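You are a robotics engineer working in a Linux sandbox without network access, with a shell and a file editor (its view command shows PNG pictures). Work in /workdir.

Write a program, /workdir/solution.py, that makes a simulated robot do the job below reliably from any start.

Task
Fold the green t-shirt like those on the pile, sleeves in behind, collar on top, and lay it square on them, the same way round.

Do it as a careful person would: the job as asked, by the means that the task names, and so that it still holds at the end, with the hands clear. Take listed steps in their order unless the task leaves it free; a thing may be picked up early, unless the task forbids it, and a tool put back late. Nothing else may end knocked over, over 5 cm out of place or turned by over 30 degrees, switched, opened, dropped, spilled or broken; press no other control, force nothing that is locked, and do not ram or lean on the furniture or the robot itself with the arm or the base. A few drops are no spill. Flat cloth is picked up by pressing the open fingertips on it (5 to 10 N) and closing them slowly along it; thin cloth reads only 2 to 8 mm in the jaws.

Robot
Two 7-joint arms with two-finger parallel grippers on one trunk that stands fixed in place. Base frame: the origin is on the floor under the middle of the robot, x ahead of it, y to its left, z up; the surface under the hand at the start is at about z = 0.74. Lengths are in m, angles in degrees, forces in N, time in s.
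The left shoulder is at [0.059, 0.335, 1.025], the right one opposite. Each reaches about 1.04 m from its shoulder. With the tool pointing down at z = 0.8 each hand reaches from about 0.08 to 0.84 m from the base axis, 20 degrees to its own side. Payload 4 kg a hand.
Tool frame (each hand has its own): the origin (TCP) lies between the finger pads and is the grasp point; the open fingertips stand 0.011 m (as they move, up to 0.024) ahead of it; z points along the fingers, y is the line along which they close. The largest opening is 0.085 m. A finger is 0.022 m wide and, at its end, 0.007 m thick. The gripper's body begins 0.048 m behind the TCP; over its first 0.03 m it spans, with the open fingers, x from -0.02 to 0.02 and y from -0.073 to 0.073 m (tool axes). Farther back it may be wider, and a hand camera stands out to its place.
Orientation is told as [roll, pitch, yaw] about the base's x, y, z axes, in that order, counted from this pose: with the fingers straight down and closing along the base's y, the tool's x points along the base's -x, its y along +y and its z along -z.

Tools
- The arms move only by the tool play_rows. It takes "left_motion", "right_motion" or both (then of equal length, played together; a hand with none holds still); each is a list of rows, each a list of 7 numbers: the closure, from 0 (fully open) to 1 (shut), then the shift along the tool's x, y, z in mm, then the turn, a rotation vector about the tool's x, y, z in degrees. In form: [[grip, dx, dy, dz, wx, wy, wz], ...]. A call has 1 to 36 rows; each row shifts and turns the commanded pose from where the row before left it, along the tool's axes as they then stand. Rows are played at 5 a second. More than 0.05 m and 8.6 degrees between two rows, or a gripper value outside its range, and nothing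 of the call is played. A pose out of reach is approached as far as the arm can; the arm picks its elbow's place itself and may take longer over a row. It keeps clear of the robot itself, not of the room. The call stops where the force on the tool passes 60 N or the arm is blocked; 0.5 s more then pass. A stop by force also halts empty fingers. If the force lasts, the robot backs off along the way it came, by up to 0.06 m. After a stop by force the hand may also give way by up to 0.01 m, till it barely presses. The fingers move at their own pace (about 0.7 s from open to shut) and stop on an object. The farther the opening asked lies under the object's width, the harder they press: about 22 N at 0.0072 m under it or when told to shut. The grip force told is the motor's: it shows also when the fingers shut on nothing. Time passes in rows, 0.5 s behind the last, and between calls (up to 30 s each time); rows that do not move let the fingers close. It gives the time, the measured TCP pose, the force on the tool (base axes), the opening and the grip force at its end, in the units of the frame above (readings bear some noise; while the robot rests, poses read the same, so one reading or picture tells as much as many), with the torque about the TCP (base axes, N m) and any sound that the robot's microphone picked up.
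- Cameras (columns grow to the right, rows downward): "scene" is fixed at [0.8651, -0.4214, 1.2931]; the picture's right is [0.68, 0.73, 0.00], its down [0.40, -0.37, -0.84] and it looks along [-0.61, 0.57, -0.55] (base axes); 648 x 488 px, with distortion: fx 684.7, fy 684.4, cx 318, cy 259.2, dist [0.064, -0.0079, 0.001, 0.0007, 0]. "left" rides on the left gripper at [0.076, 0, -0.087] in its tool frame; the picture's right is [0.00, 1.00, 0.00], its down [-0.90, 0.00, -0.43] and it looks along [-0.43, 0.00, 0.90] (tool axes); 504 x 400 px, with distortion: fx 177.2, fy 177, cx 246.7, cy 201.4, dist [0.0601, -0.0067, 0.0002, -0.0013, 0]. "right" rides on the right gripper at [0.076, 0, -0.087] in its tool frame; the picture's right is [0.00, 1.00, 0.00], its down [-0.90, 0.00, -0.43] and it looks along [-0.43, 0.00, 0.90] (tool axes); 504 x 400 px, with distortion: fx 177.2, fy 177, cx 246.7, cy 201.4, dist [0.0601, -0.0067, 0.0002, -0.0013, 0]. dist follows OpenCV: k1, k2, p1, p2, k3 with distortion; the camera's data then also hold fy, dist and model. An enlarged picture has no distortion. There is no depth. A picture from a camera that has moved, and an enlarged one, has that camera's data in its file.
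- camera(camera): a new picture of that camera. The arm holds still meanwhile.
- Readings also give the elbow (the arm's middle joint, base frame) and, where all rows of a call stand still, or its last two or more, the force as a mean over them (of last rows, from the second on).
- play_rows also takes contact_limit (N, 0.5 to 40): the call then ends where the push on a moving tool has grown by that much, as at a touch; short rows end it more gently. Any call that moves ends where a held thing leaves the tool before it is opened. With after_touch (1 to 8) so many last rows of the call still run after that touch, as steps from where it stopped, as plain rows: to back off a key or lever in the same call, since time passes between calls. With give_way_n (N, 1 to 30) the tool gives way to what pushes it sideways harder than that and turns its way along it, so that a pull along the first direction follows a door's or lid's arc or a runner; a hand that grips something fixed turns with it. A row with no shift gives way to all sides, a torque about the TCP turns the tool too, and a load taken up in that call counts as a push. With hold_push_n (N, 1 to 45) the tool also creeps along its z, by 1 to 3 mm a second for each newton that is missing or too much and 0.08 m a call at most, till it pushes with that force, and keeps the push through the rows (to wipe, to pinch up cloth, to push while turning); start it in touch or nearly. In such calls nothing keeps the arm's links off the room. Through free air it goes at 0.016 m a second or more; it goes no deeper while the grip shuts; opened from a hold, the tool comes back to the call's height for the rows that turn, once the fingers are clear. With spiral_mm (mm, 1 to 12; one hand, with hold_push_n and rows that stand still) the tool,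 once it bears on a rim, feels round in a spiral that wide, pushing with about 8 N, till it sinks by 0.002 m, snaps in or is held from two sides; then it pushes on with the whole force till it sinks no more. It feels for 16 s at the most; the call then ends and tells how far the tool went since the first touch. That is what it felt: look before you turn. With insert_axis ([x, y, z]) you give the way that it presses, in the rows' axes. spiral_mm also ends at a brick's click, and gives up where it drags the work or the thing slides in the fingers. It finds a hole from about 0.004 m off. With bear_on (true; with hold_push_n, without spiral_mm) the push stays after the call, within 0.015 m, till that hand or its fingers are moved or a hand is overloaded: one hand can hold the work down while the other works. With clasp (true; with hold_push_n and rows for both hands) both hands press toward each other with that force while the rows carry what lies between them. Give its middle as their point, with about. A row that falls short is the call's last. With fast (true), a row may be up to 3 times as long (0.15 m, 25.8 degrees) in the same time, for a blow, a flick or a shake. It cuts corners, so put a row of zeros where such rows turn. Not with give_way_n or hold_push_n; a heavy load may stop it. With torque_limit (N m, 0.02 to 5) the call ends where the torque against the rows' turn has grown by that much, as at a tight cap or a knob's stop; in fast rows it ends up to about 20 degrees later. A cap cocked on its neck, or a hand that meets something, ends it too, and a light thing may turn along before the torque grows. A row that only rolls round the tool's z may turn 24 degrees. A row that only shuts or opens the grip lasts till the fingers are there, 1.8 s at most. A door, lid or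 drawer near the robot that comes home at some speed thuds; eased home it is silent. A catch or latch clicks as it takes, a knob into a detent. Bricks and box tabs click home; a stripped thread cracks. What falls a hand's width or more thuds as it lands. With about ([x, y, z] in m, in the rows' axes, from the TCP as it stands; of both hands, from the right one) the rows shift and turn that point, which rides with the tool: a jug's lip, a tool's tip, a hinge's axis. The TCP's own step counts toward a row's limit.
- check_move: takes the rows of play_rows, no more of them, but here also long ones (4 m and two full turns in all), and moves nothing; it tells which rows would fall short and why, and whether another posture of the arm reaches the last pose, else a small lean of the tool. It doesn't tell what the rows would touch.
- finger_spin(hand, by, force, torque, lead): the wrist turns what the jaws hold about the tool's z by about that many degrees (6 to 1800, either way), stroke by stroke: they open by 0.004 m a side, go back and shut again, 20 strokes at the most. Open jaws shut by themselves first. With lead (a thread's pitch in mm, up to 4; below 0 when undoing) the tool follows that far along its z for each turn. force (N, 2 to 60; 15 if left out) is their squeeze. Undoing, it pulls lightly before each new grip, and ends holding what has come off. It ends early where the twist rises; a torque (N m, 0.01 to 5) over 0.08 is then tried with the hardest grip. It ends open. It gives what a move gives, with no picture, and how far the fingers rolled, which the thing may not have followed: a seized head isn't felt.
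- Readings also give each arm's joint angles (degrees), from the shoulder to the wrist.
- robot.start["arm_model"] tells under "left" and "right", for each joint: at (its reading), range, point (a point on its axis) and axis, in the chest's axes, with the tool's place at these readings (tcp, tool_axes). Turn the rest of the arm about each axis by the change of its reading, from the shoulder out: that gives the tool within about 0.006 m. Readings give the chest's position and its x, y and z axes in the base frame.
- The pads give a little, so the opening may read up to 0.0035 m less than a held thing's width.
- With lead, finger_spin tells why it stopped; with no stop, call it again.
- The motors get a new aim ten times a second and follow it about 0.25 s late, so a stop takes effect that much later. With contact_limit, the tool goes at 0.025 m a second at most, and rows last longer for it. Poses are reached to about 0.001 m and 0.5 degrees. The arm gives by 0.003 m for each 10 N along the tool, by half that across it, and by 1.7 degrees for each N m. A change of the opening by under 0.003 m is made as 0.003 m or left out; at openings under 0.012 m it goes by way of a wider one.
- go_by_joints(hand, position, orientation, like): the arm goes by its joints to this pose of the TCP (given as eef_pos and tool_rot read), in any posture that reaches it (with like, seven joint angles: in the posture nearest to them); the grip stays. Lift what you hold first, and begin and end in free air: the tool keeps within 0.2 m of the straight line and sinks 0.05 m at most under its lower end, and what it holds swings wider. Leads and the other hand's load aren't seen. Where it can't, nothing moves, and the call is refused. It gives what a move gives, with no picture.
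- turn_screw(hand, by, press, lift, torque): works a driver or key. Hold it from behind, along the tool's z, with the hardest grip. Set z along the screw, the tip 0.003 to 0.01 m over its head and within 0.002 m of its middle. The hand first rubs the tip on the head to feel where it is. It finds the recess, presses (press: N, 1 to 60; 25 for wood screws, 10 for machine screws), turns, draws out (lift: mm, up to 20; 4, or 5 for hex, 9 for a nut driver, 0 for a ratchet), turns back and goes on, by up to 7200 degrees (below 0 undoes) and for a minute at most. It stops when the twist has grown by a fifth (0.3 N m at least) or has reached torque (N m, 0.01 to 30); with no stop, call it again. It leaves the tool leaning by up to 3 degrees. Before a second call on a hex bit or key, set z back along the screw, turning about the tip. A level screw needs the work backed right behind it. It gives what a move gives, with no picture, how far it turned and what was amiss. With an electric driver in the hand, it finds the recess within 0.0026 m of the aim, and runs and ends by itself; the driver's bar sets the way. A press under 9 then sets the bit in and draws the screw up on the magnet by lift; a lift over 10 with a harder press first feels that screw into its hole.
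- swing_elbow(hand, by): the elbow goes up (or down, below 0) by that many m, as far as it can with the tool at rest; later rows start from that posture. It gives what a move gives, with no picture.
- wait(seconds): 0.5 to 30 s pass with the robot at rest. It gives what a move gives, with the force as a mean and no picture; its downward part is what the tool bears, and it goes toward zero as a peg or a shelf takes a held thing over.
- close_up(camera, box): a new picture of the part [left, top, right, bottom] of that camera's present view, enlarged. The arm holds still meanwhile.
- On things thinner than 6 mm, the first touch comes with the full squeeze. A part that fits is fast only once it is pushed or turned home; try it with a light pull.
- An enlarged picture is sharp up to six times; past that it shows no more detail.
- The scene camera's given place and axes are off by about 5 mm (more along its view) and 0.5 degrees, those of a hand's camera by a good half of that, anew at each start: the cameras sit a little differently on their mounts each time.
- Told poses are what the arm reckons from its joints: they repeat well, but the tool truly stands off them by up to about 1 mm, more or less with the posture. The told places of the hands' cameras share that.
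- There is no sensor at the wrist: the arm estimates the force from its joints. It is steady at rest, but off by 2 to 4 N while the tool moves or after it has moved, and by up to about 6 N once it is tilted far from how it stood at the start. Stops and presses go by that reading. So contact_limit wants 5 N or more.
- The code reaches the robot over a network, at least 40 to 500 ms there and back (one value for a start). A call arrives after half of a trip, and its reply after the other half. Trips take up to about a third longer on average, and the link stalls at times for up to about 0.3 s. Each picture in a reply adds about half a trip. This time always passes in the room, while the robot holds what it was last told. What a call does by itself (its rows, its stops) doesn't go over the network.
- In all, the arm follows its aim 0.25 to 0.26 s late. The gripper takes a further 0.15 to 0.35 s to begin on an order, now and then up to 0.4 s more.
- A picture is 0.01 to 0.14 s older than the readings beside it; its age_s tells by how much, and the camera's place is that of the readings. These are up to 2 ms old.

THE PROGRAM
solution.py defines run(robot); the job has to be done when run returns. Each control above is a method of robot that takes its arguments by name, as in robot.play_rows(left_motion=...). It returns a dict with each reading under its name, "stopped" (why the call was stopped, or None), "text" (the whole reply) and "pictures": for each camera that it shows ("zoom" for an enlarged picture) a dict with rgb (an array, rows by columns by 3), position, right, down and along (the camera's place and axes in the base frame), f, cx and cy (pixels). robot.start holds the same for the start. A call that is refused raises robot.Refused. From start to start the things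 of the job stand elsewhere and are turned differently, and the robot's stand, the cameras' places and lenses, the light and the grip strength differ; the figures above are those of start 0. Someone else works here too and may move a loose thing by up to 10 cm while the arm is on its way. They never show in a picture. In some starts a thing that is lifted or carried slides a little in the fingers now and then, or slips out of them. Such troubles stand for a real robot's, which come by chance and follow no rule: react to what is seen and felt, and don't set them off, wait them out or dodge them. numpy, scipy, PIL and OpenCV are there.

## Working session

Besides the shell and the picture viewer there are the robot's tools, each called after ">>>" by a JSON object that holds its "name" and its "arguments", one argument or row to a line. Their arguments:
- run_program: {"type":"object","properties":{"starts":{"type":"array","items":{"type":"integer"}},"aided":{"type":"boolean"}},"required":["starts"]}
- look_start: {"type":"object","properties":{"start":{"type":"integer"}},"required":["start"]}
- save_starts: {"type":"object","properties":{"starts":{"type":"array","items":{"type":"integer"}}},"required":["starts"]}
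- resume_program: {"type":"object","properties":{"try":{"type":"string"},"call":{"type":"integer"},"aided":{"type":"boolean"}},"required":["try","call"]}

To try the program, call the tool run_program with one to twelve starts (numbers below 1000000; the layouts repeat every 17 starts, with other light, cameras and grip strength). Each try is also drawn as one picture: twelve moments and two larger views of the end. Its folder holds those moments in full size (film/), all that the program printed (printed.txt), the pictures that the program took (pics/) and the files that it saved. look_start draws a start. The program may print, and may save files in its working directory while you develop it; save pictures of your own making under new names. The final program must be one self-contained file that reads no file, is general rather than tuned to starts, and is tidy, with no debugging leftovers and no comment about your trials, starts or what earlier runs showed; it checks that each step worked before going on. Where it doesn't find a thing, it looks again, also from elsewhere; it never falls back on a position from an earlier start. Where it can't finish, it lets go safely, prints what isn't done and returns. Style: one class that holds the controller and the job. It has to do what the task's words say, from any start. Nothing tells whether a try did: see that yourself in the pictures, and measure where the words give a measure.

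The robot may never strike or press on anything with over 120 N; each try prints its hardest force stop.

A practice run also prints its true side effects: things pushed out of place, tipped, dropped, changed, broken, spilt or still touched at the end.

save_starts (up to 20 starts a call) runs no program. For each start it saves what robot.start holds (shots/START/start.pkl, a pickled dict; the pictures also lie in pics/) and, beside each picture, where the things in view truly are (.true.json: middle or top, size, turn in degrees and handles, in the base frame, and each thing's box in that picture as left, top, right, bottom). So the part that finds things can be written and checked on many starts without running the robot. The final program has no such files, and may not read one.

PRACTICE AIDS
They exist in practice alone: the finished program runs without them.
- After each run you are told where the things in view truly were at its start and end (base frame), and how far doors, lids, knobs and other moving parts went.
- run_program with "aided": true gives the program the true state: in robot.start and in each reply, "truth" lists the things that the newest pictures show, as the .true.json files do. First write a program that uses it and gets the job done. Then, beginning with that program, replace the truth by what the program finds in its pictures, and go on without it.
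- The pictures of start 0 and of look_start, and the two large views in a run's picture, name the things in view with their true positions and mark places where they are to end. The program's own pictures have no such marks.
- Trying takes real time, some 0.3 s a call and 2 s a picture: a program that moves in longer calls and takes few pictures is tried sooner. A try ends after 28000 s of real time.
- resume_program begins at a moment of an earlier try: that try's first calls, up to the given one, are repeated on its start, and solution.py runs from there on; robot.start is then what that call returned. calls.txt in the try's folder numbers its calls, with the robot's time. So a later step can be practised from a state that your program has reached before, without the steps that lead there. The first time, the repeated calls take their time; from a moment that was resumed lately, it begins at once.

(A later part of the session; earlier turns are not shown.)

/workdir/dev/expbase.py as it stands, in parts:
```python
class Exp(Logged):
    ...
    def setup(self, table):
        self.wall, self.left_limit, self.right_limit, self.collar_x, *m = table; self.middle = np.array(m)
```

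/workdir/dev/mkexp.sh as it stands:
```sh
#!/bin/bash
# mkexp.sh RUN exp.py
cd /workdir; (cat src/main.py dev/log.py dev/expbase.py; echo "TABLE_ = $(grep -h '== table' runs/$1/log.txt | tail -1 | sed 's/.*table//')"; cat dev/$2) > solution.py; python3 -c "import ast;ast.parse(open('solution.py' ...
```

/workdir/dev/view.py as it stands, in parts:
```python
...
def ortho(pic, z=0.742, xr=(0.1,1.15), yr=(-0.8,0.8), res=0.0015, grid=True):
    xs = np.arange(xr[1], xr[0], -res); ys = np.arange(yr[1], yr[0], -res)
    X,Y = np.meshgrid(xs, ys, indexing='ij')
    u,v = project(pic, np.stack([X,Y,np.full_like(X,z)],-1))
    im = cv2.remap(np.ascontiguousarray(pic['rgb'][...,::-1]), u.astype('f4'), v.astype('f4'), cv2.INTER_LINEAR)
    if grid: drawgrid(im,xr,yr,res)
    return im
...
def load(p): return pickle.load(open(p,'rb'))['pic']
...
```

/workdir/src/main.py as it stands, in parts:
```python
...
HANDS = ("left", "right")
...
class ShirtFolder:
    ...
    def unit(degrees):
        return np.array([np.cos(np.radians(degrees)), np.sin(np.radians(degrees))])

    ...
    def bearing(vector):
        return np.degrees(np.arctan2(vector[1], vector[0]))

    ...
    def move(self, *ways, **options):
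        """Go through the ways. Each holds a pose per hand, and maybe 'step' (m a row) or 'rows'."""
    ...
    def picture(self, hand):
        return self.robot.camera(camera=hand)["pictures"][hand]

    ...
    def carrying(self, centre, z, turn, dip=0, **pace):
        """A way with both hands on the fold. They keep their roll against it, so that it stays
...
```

View /workdir/pics/o.png

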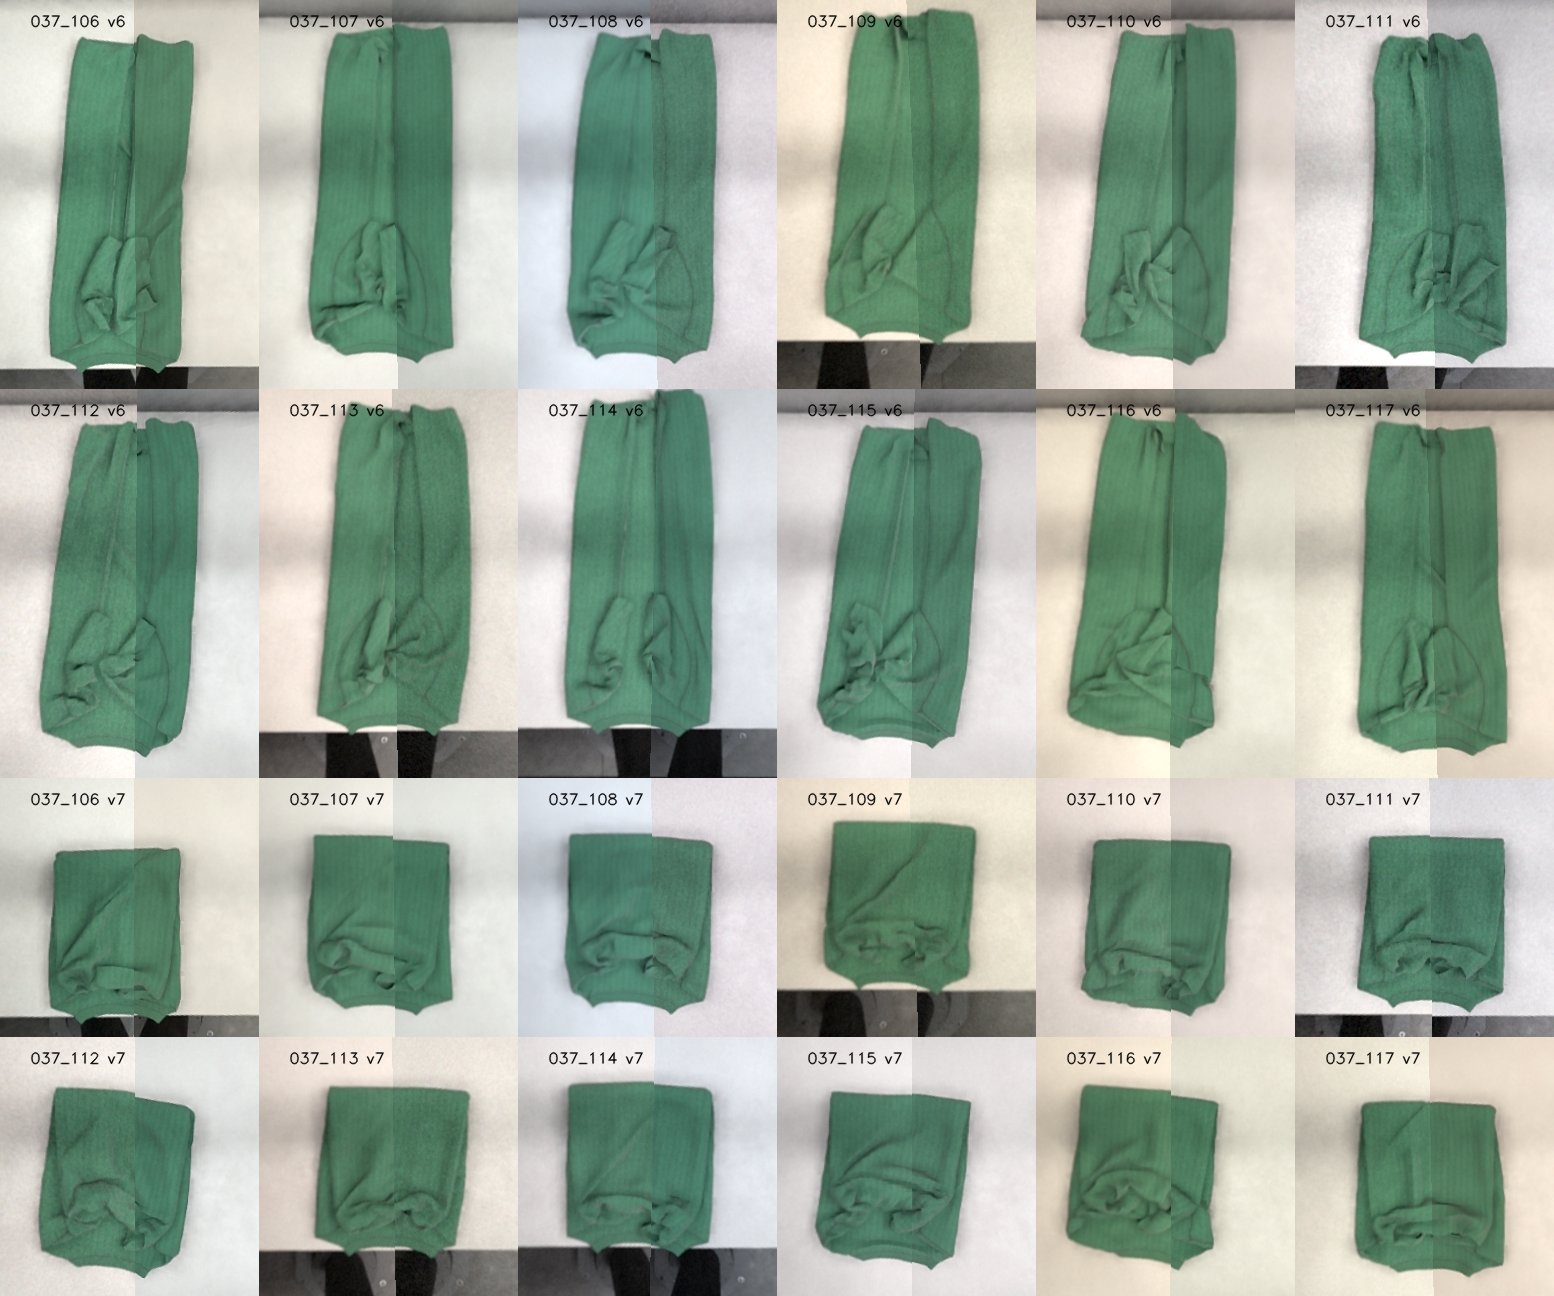

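```bash
cd /workdir && python3 dev/stages.py 037 v3:0.22:0.9:0.38 v4:0.2:0.96:0.38; ls runs/037*/v4?_left.pkl; grep -h "== table" runs/037*/log.txt
```

```text
runs/037_start110/v4a_left.pkl
runs/037_start111/v4a_left.pkl
runs/037_start116/v4a_left.pkl
  == table [0.984, 0.344, -0.308, 0.265, 0.53, 0.003]
  == table [0.932, 0.246, -0.41, 0.265, 0.53, -0.097]
  == table [0.93, 0.294, -0.362, 0.265, 0.53, -0.049]
  == table [1.034, 0.194, -0.454, 0.304, 0.564, -0.145]
  == table [0.936, 0.35, -0.316, 0.265, 0.53, 0.002]
  == table [0.988, 0.194, -0.456, 0.265, 0.53, -0.146]
  == table [0.946, 0.392, -0.262, 0.265, 0.53, 0.05]
  == table [1.028, 0.286, -0.362, 0.304, 0.564, -0.053]
  == table [1.042, 0.396, -0.262, 0.31, 0.57, 0.052]
  == table [0.928, 0.338, -0.312, 0.265, 0.53, -0.002]
  == table [0.938, 0.394, -0.262, 0.265, 0.53, 0.051]
  == table [0.934, 0.196, -0.458, 0.265, 0.53, -0.146]
```

View /workdir/pics/o.png

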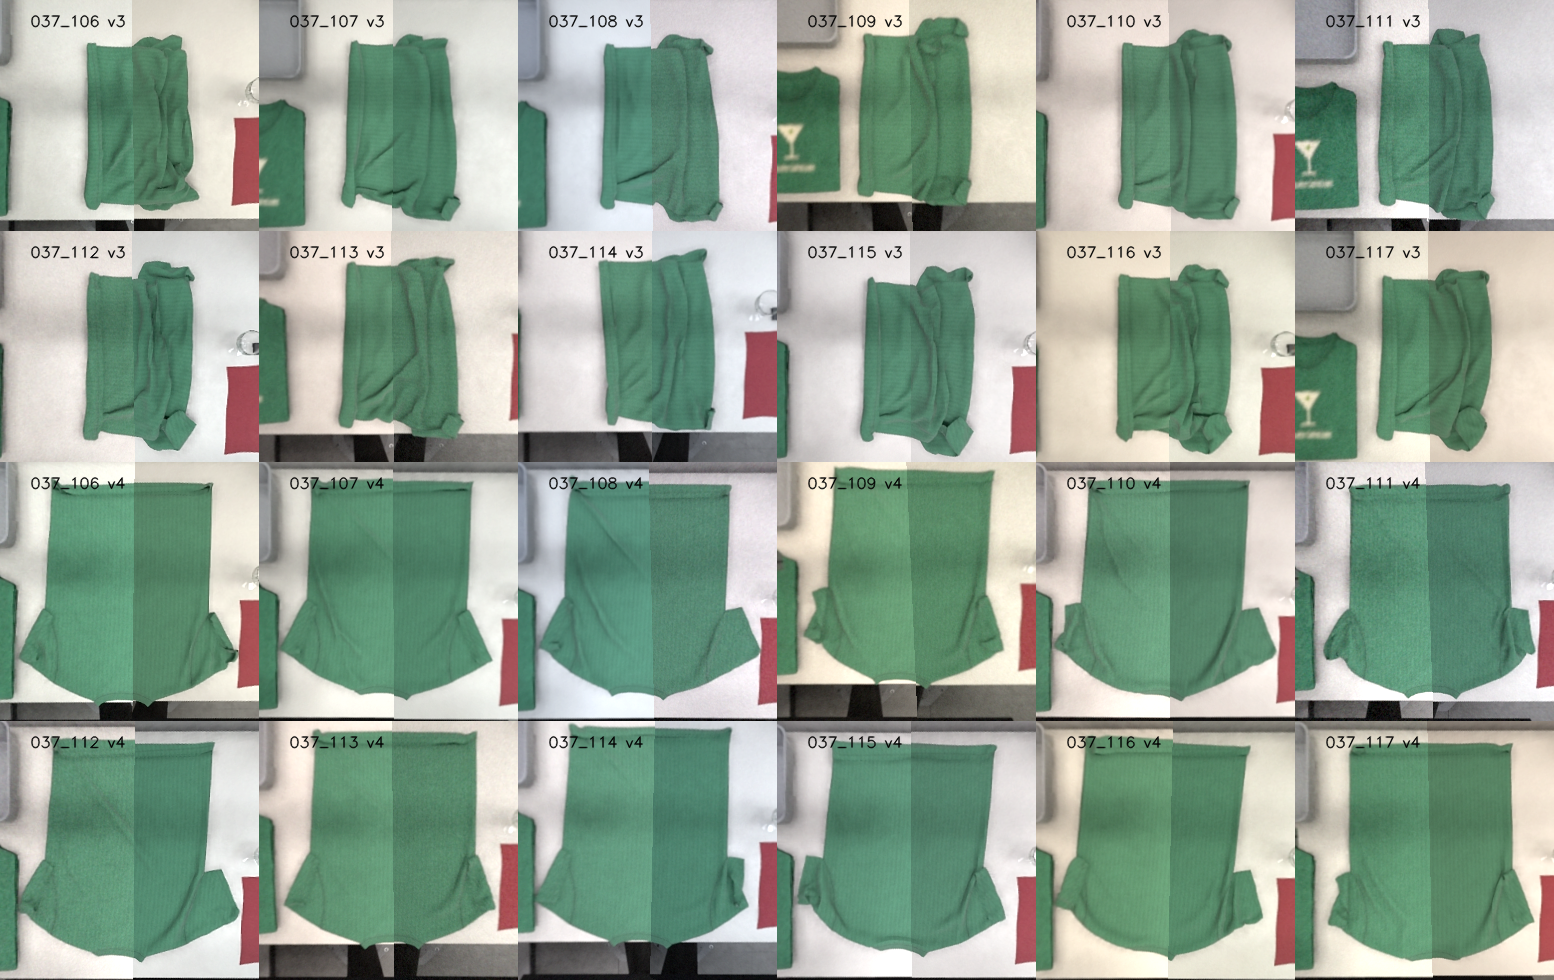

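```bash
cd /workdir && python3 - <<'E'
import cv2,glob,numpy as np
rows=[]
for s in (116,112,114):
    fs=sorted(glob.glob(f'runs/037_start{s}/pics/*_scene.png'))[3:6]
    rows.append(np.hstack([cv2.resize(cv2.imread(f),None,fx=.8,fy=.8) for f in fs]))
cv2.imwrite('pics/z.png',np.vstack(rows))
E
grep -A2 -E "^(spread|pinch)" runs/037_start116/log.txt | sed -n 9,40p
```

```text
     L [0.319 0.142 0.839] [285   0   0] F [-0.1, -1.4, 1.7] w0.0456 [  39   18    4  125   -2   37 -138]
     R [0.756 0.139 0.844] [-125   16   21] F [-0.5, 0.3, 1.1] w0.0456 [ 27  69 -15  27   5  60  24]
pinch t=59.2 real=398  
     L [0.32  0.141 0.746] [285   0   0] F [0.8, -1.1, 2.7] w0.0456 [  38   33    3  130   -5   17 -136]
     R [0.757 0.14  0.75 ] [-125   14   20] F [0.2, -0.2, -0.4] w0.0456 [ 27  76 -15  28   5  53  25]
pinch t=67.4 real=546  
     L [0.323 0.14  0.745] [285   0   0] F [2.2, 0.2, 6.8] w0.0076 [  38   33    3  130   -5   17 -136]
     R [0.757 0.145 0.748] [-125   14   20] F [-2.3, -0.1, 7.4] w0.0040 [ 27  78 -15  25   5  55  25]
spread t=72.1 real=629  
     L [ 0.395 -0.112  1.396] [285  17 -37] F [2.6, 0.4, 0.9] w0.0040 [  45   17    0   28  -13   96 -156]
     R [ 0.821 -0.112  1.396] [-125   62   18] F [-0.3, 1.1, -2.7] w0.0040 [ 12  32 -11  29  10  56  36]
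spread t=79.2 real=723  
     L [0.248 0.271 1.399] [195  35 -12] F [-0.2, -3.0, 0.3] w0.0036 [ 32 -25   2  59   7 110 -40]
     R [ 0.249 -0.168  1.397] [-215   31   27] F [-1.1, 1.9, -2.1] w0.0036 [ 21 -24  -1  64 -13 100 -65]
spread t=84.7 real=789  
     L [0.889 0.271 0.754] [195  20  -1] F [-1.8, -3.5, -0.1] w0.0036 [  8  76  19  26 -20  60 -13]
     R [ 0.891 -0.169  0.756] [-215   22    4] F [-1.7, 3.9, -0.6] w0.0036 [ 10  76  -2  25   2  56 -46]
--
pinch t=118.5 real=894  
     L [0.904 0.29  0.753] [174  42  -5] F [0.3, -1.5, -0.1] w0.0364 [-20  77 -55  64  97  32 -53]
     R [0.421 0.359 0.753] [-136   30   30] F [2.0, 1.1, 0.8] w0.0420 [  57   62  -22   79   99   31 -104]
pinch t=120.3 real=920  
     L [0.911 0.273 0.751] [174  43  -4] F [0.8, 0.5, 7.5] w0.0032 [-17  78 -54  62  98  32 -55]
     R [0.44  0.35  0.751] [-136   30   30] F [-0.4, 1.7, 6.6] w0.0024 [  55   62  -22   79   99   29 -102]
--
pinch t=170.7 real=1257  
     L [ 0.384 -0.207  0.75 ] [124  15 -22] F [-0.4, 0.1, 3.0] w0.0424 [ 45  50 -24 100  79  18 -74]
     R [ 0.87  -0.17   0.751] [-186   37   -4] F [1.1, -0.8, 0.3] w0.0355 [ -4  77 -56  60  99  51 -73]
pinch t=172.6 real=1283  
     L [ 0.403 -0.2    0.746] [124  15 -23] F [-1.6, -0.2, 4.6] w0.0019 [ 43  50 -23 100  80  16 -73]
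     R [ 0.882 -0.154  0.748] [-186   38   -4] F [0.0, -0.2, 5.7] w0.0036 [ -1  78 -56  55  97  51 -70]
--
```

View /workdir/pics/z.png

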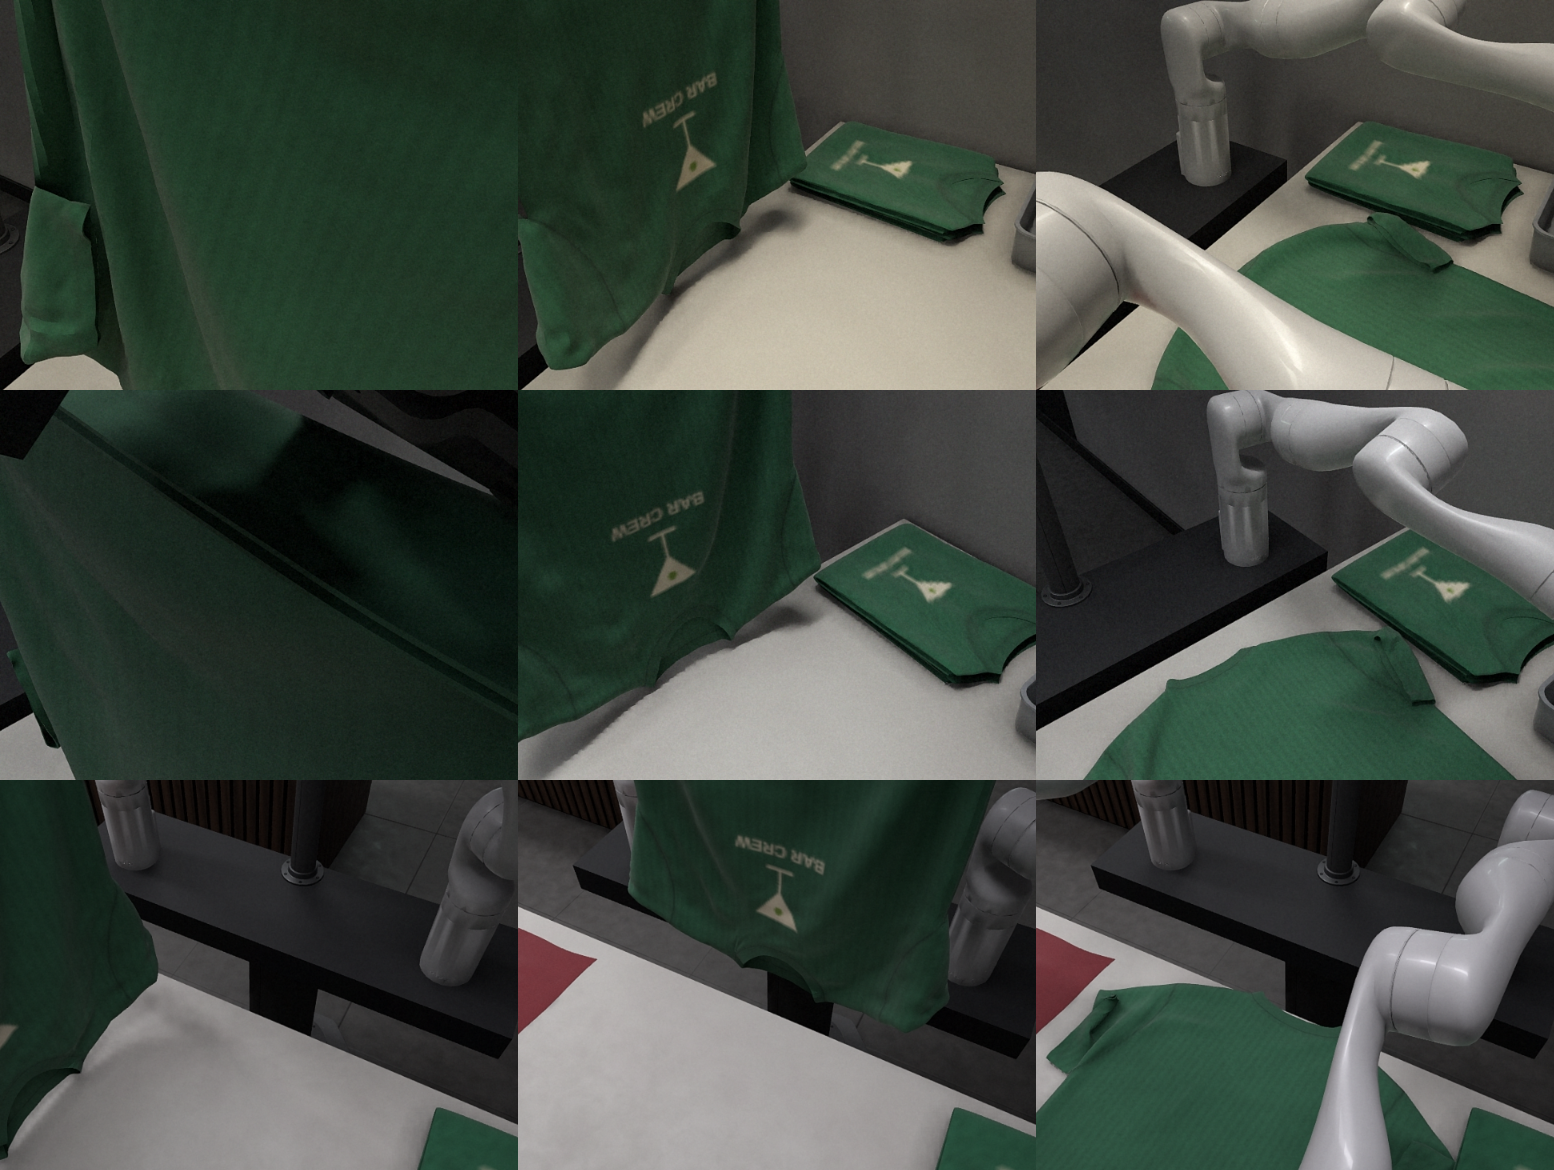

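```bash
cd /workdir && ls runs/037_start116/film | head -30; cat runs/037_start116/printed.txt; cat dev/place.py; cat dev/view.py; cat dev/expbase.py; tail -40 runs/037_start116/calls.txt | cut -c1-150
```

```text
00_0s.png
01_28s.png
02_41s.png
03_58s.png
04_79s.png
05_91s.png
06_118s.png
07_140s.png
08_177s.png
09_209s.png
10_249s.png
11_272s.png
The shirt lies folded on the pile.
"""place.py RUN..: pile measure vs truth, hand end places, neck in packet and on pile"""
import sys,pickle,glob,re,ast,os
import numpy as np
def TT(r,tag):
    tr=pickle.load(open(f'{r}/{tag}_left.pkl','rb'))['truth'] or []; return tr['things'] if isinstance(tr,dict) else tr
def T(r,tag,name='green t-shirt'): return next((t for t in TT(r,tag) if t['name']==name and (name!='folded green t-shirt' or t['centre'][2]>.76)),None)
A=[]
for r in [r for a in sys.argv[1:] for r in sorted(glob.glob(f'/workdir/runs/{a}*'))]:
    if not os.path.exists(r+'/v10_left.pkl'): continue
    L=open(r+'/log.txt').read().split('\n'); p=T(r,'v9','folded green t-shirt'); f=T(r,'v10'); k=T(r,'v7')
    if not(p and f and k): continue
    m=[ast.literal_eval(l.split('measure_pile')[1].strip()) for l in L if '== measure_pile' in l][-2]
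    pk=[ast.literal_eval(l.split('outline')[1].strip()) for l in L if '== outline' in l][-2]
    def fr(c,a): a=np.array(a)/np.linalg.norm(a); return lambda q:np.array([a,[-a[1],a[0]]])@(np.array(q[:2])-c[:2])*1000
    a=np.radians(p['yaw']+90); P=fr(np.array(p['centre']),(np.cos(a),np.sin(a))); K=fr(np.array(pk['centre']),pk['along'])
    def hands(name): 
        i=max(j for j,l in enumerate(L[:max(j for j,l in enumerate(L) if l.startswith('let_go'))]) if l.startswith(name))
        return [np.array(re.search(r'\[([^\]]*)\]',L[i+j]).group(1).split(),float) for j in (1,2)]
    e=hands('stack'); g=hands('pinch'); ge=[K(x) for x in g]; ee=[P(x) for x in e]
    nk=K(k['neck']); nf=P(f['neck']); cs=sorted([P(c) for c in f['corners']],key=lambda c:c[0])[:2]; cs.sort(key=lambda c:-c[1])
    kc=sorted([K(c) for c in k['corners']],key=lambda c:-c[0])[:2]; kc.sort(key=lambda c:-c[1])
    pred=np.array([np.mean(ee,0)[0]+np.mean(ge,0)[0]-nk[0], np.mean(ee,0)[1]+nk[1]-np.mean(ge,0)[1]])
    row=np.r_[P(m['centre']),np.degrees(np.arctan2(*m['along'][::-1])-a)*10,m['length']*1000,m['top']*1000,pk['length']*1000,nk,ge[0][0],ge[1][0],kc[0][0],kc[1][0],np.mean(ee,0),nf,nf-pred,cs[0][0],cs[1][0]]; A.append(row)
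    F='pile %+3d %+3d rot%+3d len%4d top%4d | pk%4d neck%5d%+4d grip%4d%4d corn%4d%4d | end%5d%+3d neck%4d%+4d res%+4d%+4d near%5d%5d'
    print('%-8s'%r.split('/')[-1].replace('start',''),F%tuple(row))
A=np.array(A); print('mean    ',F%tuple(A.mean(0))); print('sd      ',F%tuple(A.std(0))); np.save('/tmp/place.npy',A)
import numpy as np, cv2, pickle, sys
def project(pic, P):
    d = np.asarray(P, float) - pic['position']
    z = d @ pic['along']; x = d @ pic['right'] / z; y = d @ pic['down'] / z
    ok = z > 0.01
    if 'dist' in pic:
        k1,k2,p1,p2,k3 = pic['dist']; r2 = x*x+y*y
        ok = ok & (r2 < 3.6)
        s = 1+k1*r2+k2*r2*r2+k3*r2**3
        x, y = x*s+2*p1*x*y+p2*(r2+2*x*x), y*s+p1*(r2+2*y*y)+2*p2*x*y
    u = pic['f']*x+pic['cx']; v = pic.get('fy',pic['f'])*y+pic['cy']
    return np.where(ok,u,-1), np.where(ok,v,-1)
def ortho(pic, z=0.742, xr=(0.1,1.15), yr=(-0.8,0.8), res=0.0015, grid=True):
    xs = np.arange(xr[1], xr[0], -res); ys = np.arange(yr[1], yr[0], -res)
    X,Y = np.meshgrid(xs, ys, indexing='ij')
    u,v = project(pic, np.stack([X,Y,np.full_like(X,z)],-1))
    im = cv2.remap(np.ascontiguousarray(pic['rgb'][...,::-1]), u.astype('f4'), v.astype('f4'), cv2.INTER_LINEAR)
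    if grid: drawgrid(im,xr,yr,res)
    return im
def drawgrid(im,xr,yr,res):
    o=im.copy()
    for x in np.arange(np.ceil(xr[0]*10),xr[1]*10):
        r=int(round((xr[1]-x/10)/res)); cv2.line(o,(0,r),(im.shape[1],r),(0,255,255),1); cv2.putText(im,'%.1f'%(x/10),(2,r-2),0,.4,(0,255,255),1)
    for y in np.arange(np.ceil(yr[0]*10),yr[1]*10):
        c=int(round((yr[1]-y/10)/res)); cv2.line(o,(c,0),(c,im.shape[0]),(0,255,255),1); cv2.putText(im,'%.1f'%(y/10),(c+2,12),0,.4,(0,255,255),1)
    im[:]=cv2.addWeighted(im,.8,o,.2,0)
def load(p): return pickle.load(open(p,'rb'))['pic']
def both(run, tag, xr=(0.15,1.05), yr=(-0.5,0.65), res=0.0013, z=0.745, grid=True):
    """stitch: each pixel from the camera that sees it best"""
    import os
    xs = np.arange(xr[1], xr[0], -res); ys = np.arange(yr[1], yr[0], -res)
    X,Y = np.meshgrid(xs, ys, indexing='ij'); P=np.stack([X,Y,np.full_like(X,z)],-1)
    best=np.full(X.shape,1e9); out=np.zeros(X.shape+(3,),'u1')
    for c in ('left','right'):
        f=f'/workdir/runs/{run}/{tag}_{c}.pkl'
        if not os.path.exists(f): continue
        pic=load(f); u,v=project(pic,P); im=ortho(pic,z,xr,yr,res,False)
        m=np.percentile(pic['rgb'],97); im=np.clip((im/max(m,50.))**0.8*235,0,255).astype('u1')
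        H,W=pic['rgb'].shape[:2]
        cost=np.linalg.norm(P[...,:2]-pic['position'][:2],axis=-1)+10*(v>215+np.abs(u-pic['cx'])*0.55)+100*((u<0)|(u>W-1)|(v<0)|(v>H-1))
        s=cost<best; out[s]=im[s]; best[s]=cost[s]
    if grid: drawgrid(out,xr,yr,res)
    cv2.putText(out,run.replace('start','')+' '+tag,(30,26),0,.5,(0,0,0),1,cv2.LINE_AA)
    return out
if __name__=='__main__':
    run=sys.argv[1]; tags=sys.argv[2:]
    res=0.0013 if len(tags)==1 else 0.0017 if len(tags)<=4 else 0.0024
    ims=[both(run,t,res=res) for t in tags]; cols=1 if len(ims)==1 else 2 if len(ims)<=4 else 3
    while len(ims)%cols: ims.append(ims[0]*0)
    cv2.imwrite('/workdir/pics/o.png',np.vstack([np.hstack(ims[k:k+cols]) for k in range(0,len(ims),cols)]))

class Exp(Logged):
    n = 0
    def setup(self, table):
        self.wall, self.left_limit, self.right_limit, self.collar_x, *m = table; self.middle = np.array(m)
87 196.3 s play_rows
88 196.4 s camera
89 198.0 s play_rows
90 199.9 s play_rows
91 200.0 s camera
92 201.3 s play_rows
93 205.4 s play_rows
94 208.9 s go_by_joints
95 209.1 s camera
96 209.2 s camera
97 213.2 s play_rows
98 215.5 s play_rows
99 218.8 s play_rows
100 224.1 s play_rows
101 226.0 s play_rows
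102 226.1 s camera
103 226.3 s camera
104 228.9 s play_rows
105 230.6 s go_by_joints
106 230.8 s camera
107 230.9 s camera
108 234.2 s play_rows
109 234.3 s camera
110 236.6 s play_rows
111 236.8 s camera
112 240.9 s play_rows
113 243.3 s play_rows
114 246.0 s play_rows
115 249.3 s play_rows
116 249.4 s camera
117 254.5 s play_rows
118 254.7 s camera
119 259.8 s play_rows
120 260.0 s camera
121 263.1 s play_rows
122 266.5 s play_rows
123 269.7 s play_rows
124 269.9 s camera
125 272.3 s play_rows
126 272.4 s camera
```

```bash
cd /workdir && cat dev/e30.py; grep -E "==" runs/037_start116/log.txt | tail -9; grep -A2 -E "^(stack|lift)" runs/037_start116/log.txt
```

```text
def shot(k, label, hand="right", other="left"):
    k.n += 1
    r = k.robot.camera(camera=hand)
    im = np.asarray(r["pictures"][hand]["rgb"])[130:330, 130:397, ::-1].astype("f4")
    im = np.ascontiguousarray(np.clip((im / np.percentile(im, 97)) ** .7 * 255, 0, 255).astype("u1"))
    im = cv2.resize(im, None, fx=2, fy=2, interpolation=cv2.INTER_CUBIC)
    cv2.putText(im, "%d %s" % (k.n, label), (5, 25), 0, 0.9, (0, 0, 255), 2)
    cv2.imwrite("snap%02d.png" % k.n, im)
    tr = r.get("truth") or []
    t = {t["name"]: t for t in (tr["things"] if isinstance(tr, dict) else tr)}.get("green t-shirt")

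def start(robot):
    k = Exp(robot); k.setup(TABLE_); k.tag = "x"
    if "right_eef_pos" not in k.state: k.state = robot.wait(seconds=0.5)
    return k
def corner(k, hand="right"):
    tr = k.robot.camera(camera=hand).get("truth") or []
    t = {t["name"]: t for t in (tr["things"] if isinstance(tr, dict) else tr)}.get("green t-shirt")
    return np.array(t["own_corners"][3])
def stuck(k, label, h=("right",)):
    a = corner(k); k.move(k.shifted(h, (0.0, 0.01, 0.045))); b = corner(k); shot(k, label)
    print("   ", label, "moved", np.round(b - a, 3))
    if b[2] - a[2] < 0.015: return False
    k.move(k.shifted(h, (0, -0.01, -0.045))); return True
def spun(k, d, h="right"): return {h: k.aim[h] + np.r_[0, 0, 0, d, 0, 0]}
def by(k, d, h="right", **p): return {h: k.aim[h] + np.array(d, float), **p}
def side(k, label, cam="left", hand="right", half=45):
    k.n += 1
    p = k.robot.camera(camera=cam)["pictures"][cam]
    d = k.measured(hand)[:3] + (0, 0, 0.005) - p["position"]; z = d @ p["along"]
    u, v = p["f"] * (d @ p["right"]) / z + p["cx"], p["f"] * (d @ p["down"]) / z + p["cy"]
    im = np.asarray(k.robot.close_up(camera=cam, box=[int(u - half * 4 / 3), int(v - half), int(u + half * 4 / 3), int(v + half)])["pictures"]["zoom"]["rgb"])[..., ::-1].astype("f4")
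    im = np.ascontiguousarray(np.clip((im / np.percentile(im, 97)) ** .6 * 255, 0, 255).astype("u1"))
    cv2.putText(im, "%d %s" % (k.n, label), (5, 25), 0, 0.9, (0, 0, 255), 2)
    cv2.imwrite("snap%02d.png" % k.n, im)
def edges(k, label):
    m, al = np.array([0.692, 0.019]), np.array([0.995, -0.096]); out = k.turned(al, 90)
    s = k.shirt_in([Logged.picture(k, "left")], m); c = m - 0.42 * al
    print(label, [int(1000 * (ShirtFolder.edge_at(k, s, c + d * al, out) - 0.139)) for d in (0.07, 0.11, 0.15, 0.19, 0.3, 0.4, 0.5)], corner(k, "left"))
  == edge +6
  == edge -1
  == edge -2
  == outline {'centre': [0.457, 0.103], 'along': [0.999, -0.044], 'length': 0.332, 'width': 0.27}
  == outline {'centre': [0.423, 0.527], 'along': [1.0, 0.021], 'length': 0.352, 'width': 0.276}
  == measure_pile {'centre': [0.423, 0.527], 'along': [1.0, 0.021], 'length': 0.352, 'width': 0.276, 'top': 0.777}
  == outline {'centre': [0.457, 0.103], 'along': [0.999, -0.044], 'length': 0.332, 'width': 0.27}
  == outline {'centre': [0.415, 0.532], 'along': [0.997, 0.08], 'length': 0.363, 'width': 0.283}
  == measure_pile {'centre': [0.415, 0.532], 'along': [0.997, 0.08], 'length': 0.363, 'width': 0.283, 'top': 0.804}
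lift_by_fold t=240.9 real=1893  
     L [0.604 0.263 0.897] [88 -8  0] F [0.7, -0.2, 0.1] w0.0516 [  1  45 -12  63   7  80  81]
     R [ 0.597 -0.069  0.895] [-95  -5  38] F [-1.4, -0.4, 0.7] w0.0508 [-12  50 -35  76 -15  58  82]
--
lift_by_fold t=249.3 real=2044  
     L [0.389 0.19  1.117] [88  0  1] F [-0.5, -1.1, -1.1] w0.0103 [  8   7 -17  82   2  92  67]
     R [0.379 0.021 1.117] [-92   2  37] F [-1.0, 0.2, 1.6] w0.0067 [-19   9 -51  96 -28  60  67]
stack t=254.5 real=2135  
     L [0.628 0.617 1.12 ] [91 20  0] F [0.6, -0.9, -0.2] w0.0096 [-34  32  -3  49  -9  82 120]
     R [0.631 0.447 1.122] [-67  47  46] F [2.4, 2.0, -3.4] w0.0067 [56 57 -8 32 35 30 36]
stack t=259.8 real=2201  
     L [0.279 0.609 0.803] [91  0  0] F [3.1, -0.3, 2.7] w0.0100 [-52  26   1 122  -1  32 141]
     R [0.285 0.44  0.801] [-89   0  38] F [2.1, 2.8, 4.2] w0.0067 [ 57  60 -23  68  10  19  20]
--
stack t=266.5 real=2226  
     L [0.422 0.526 1.   ] [91  0  0] F [0.3, -0.6, 0.2] w0.0348 [-33  16  -6  92   2  73 116]
     R [ 0.449 -0.1    1.002] [-89   0   0] F [0.2, 0.1, 2.4] w0.0348 [ 14  23 -24  84   9  75  52]
```

```bash
cd /workdir && cat > dev/e40.py <<'E'
def start(robot):
    k = Exp(robot); k.setup(TABLE_); k.tag = "x"
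    return k
def run(robot):
    robot.start.update(robot.wait(seconds=0.5))
    k = start(robot)
    centre, along, top = np.array([0.423, 0.527]), k.unit(1.2), 0.777
    hang = 1.121 - 0.035 - top
    turn, high = k.bearing(along), top + hang + 0.035
    end = centre - (hang / 2 - 0.013) * along
    def shots(tag):
        k.tag = tag
        for h in HANDS: k.picture(h)
    shots("x0")
    for i, shares in enumerate(((0.95, 0.78, 0.6), (0.45,), (0.3,), (0.1,))):
        k.move(*[k.carrying(end + (share * hang + 0.015) * along, top + share * hang + 0.018, turn, step=0.025) for share in shares])
        shots("x%d" % (i + 1))
E
dev/mkexp.sh 037_start116 e40.py
```

```text
(no output)
```

>>> {"name": "resume_program", "arguments": {
  "try": "037_start116",
  "call": 117,
  "aided": true
}}

```text
start 116: the program ran to its end; ended at 265 s after 15 calls; force stops 0; side effects: crew shirt is still touched; picture: runs/038_start116/film.png
truly, at the start (base frame, m): green t-shirt middle [0.414, 0.036, 0.753], its own corners (two of the hem, then the upper outer ends) [[0.634, -0.165, 0.742], [0.584, 0.253, 0.741], [0.26, 0.276, 0.75], [0.332, -0.208, 0.778]], the middle of its top edge [0.276, 0.031, 0.742], 45% lying open; folded green t-shirt middle [0.424, 0.526, 0.769], turned -89.0 degrees; folded green t-shirt middle [0.441, 0.531, 0.749], turned -91.0 degrees; small martini glass middle [0.567, -0.295, 0.796], turned 90.0 degrees; laundry basket middle [0.78, 0.54, 0.777], turned -90.0 degrees; carafe stopper middle [0.56, -0.368, 0.758], turned 90.0 degrees
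truly, at the end (base frame, m): green t-shirt middle [0.435, 0.527, 0.799], its own corners (two of the hem, then the upper outer ends) [[0.528, 0.586, 0.781], [0.571, 0.483, 0.781], [0.495, 0.538, 0.788], [0.522, 0.527, 0.794]], the middle of its top edge [0.614, 0.55, 0.775], 25% lying open; folded green t-shirt middle [0.424, 0.526, 0.769], turned -89.0 degrees; folded green t-shirt middle [0.441, 0.531, 0.749], turned -91.0 degrees
```

```bash
cd /workdir && cat > dev/half.py <<'E'
import sys; sys.path.insert(0,'/workdir/dev')
from view import *
r=sys.argv[1]; c=(0.423,0.527); rows=[]
for h in ('left','right'):
    raw=[];ort=[]
    for t in sys.argv[2:]:
        p=load(f'/workdir/runs/{r}/{t}_{h}.pkl'); g=lambda im:np.clip((im/np.percentile(p['rgb'],97))**.7*240,0,255).astype('u1')
        raw.append(cv2.resize(g(p['rgb'][...,::-1]),(310,246)))
        ort.append(g(ortho(p,0.785,(c[0]-.2,c[0]+.26),(c[1]-.23,c[1]+.235),0.0015))[:306,:310])
    rows+=[np.hstack(raw),np.hstack(ort)]
cv2.imwrite('/workdir/pics/z.png',np.vstack(rows))
E
python3 dev/half.py 038_start116 x0 x1 x2 x3 x4; grep view runs/038_start116/log.txt
```

```text
  view x0 own [[0.6, 0.587, 0.847], [0.626, 0.484, 0.826], [0.616, 0.545, 0.911], [0.65, 0.525, 0.898]] neck [0.647, 0.541, 0.807] mid [0.635, 0.532, 0.989] top 1.152
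  view x1 own [[0.531, 0.587, 0.781], [0.58, 0.488, 0.781], [0.516, 0.54, 0.785], [0.545, 0.531, 0.787]] neck [0.616, 0.548, 0.766] mid [0.509, 0.529, 0.863] top 1.012
  view x2 own [[0.531, 0.587, 0.781], [0.581, 0.488, 0.781], [0.516, 0.541, 0.785], [0.546, 0.531, 0.787]] neck [0.616, 0.548, 0.766] mid [0.485, 0.528, 0.837] top 0.966
  view x3 own [[0.531, 0.587, 0.781], [0.583, 0.488, 0.781], [0.515, 0.541, 0.785], [0.545, 0.531, 0.788]] neck [0.617, 0.548, 0.766] mid [0.469, 0.528, 0.819] top 0.919
  view x4 own [[0.528, 0.586, 0.781], [0.571, 0.483, 0.781], [0.495, 0.538, 0.788], [0.522, 0.527, 0.794]] neck [0.614, 0.55, 0.775] mid [0.435, 0.527, 0.799] top 0.857
```

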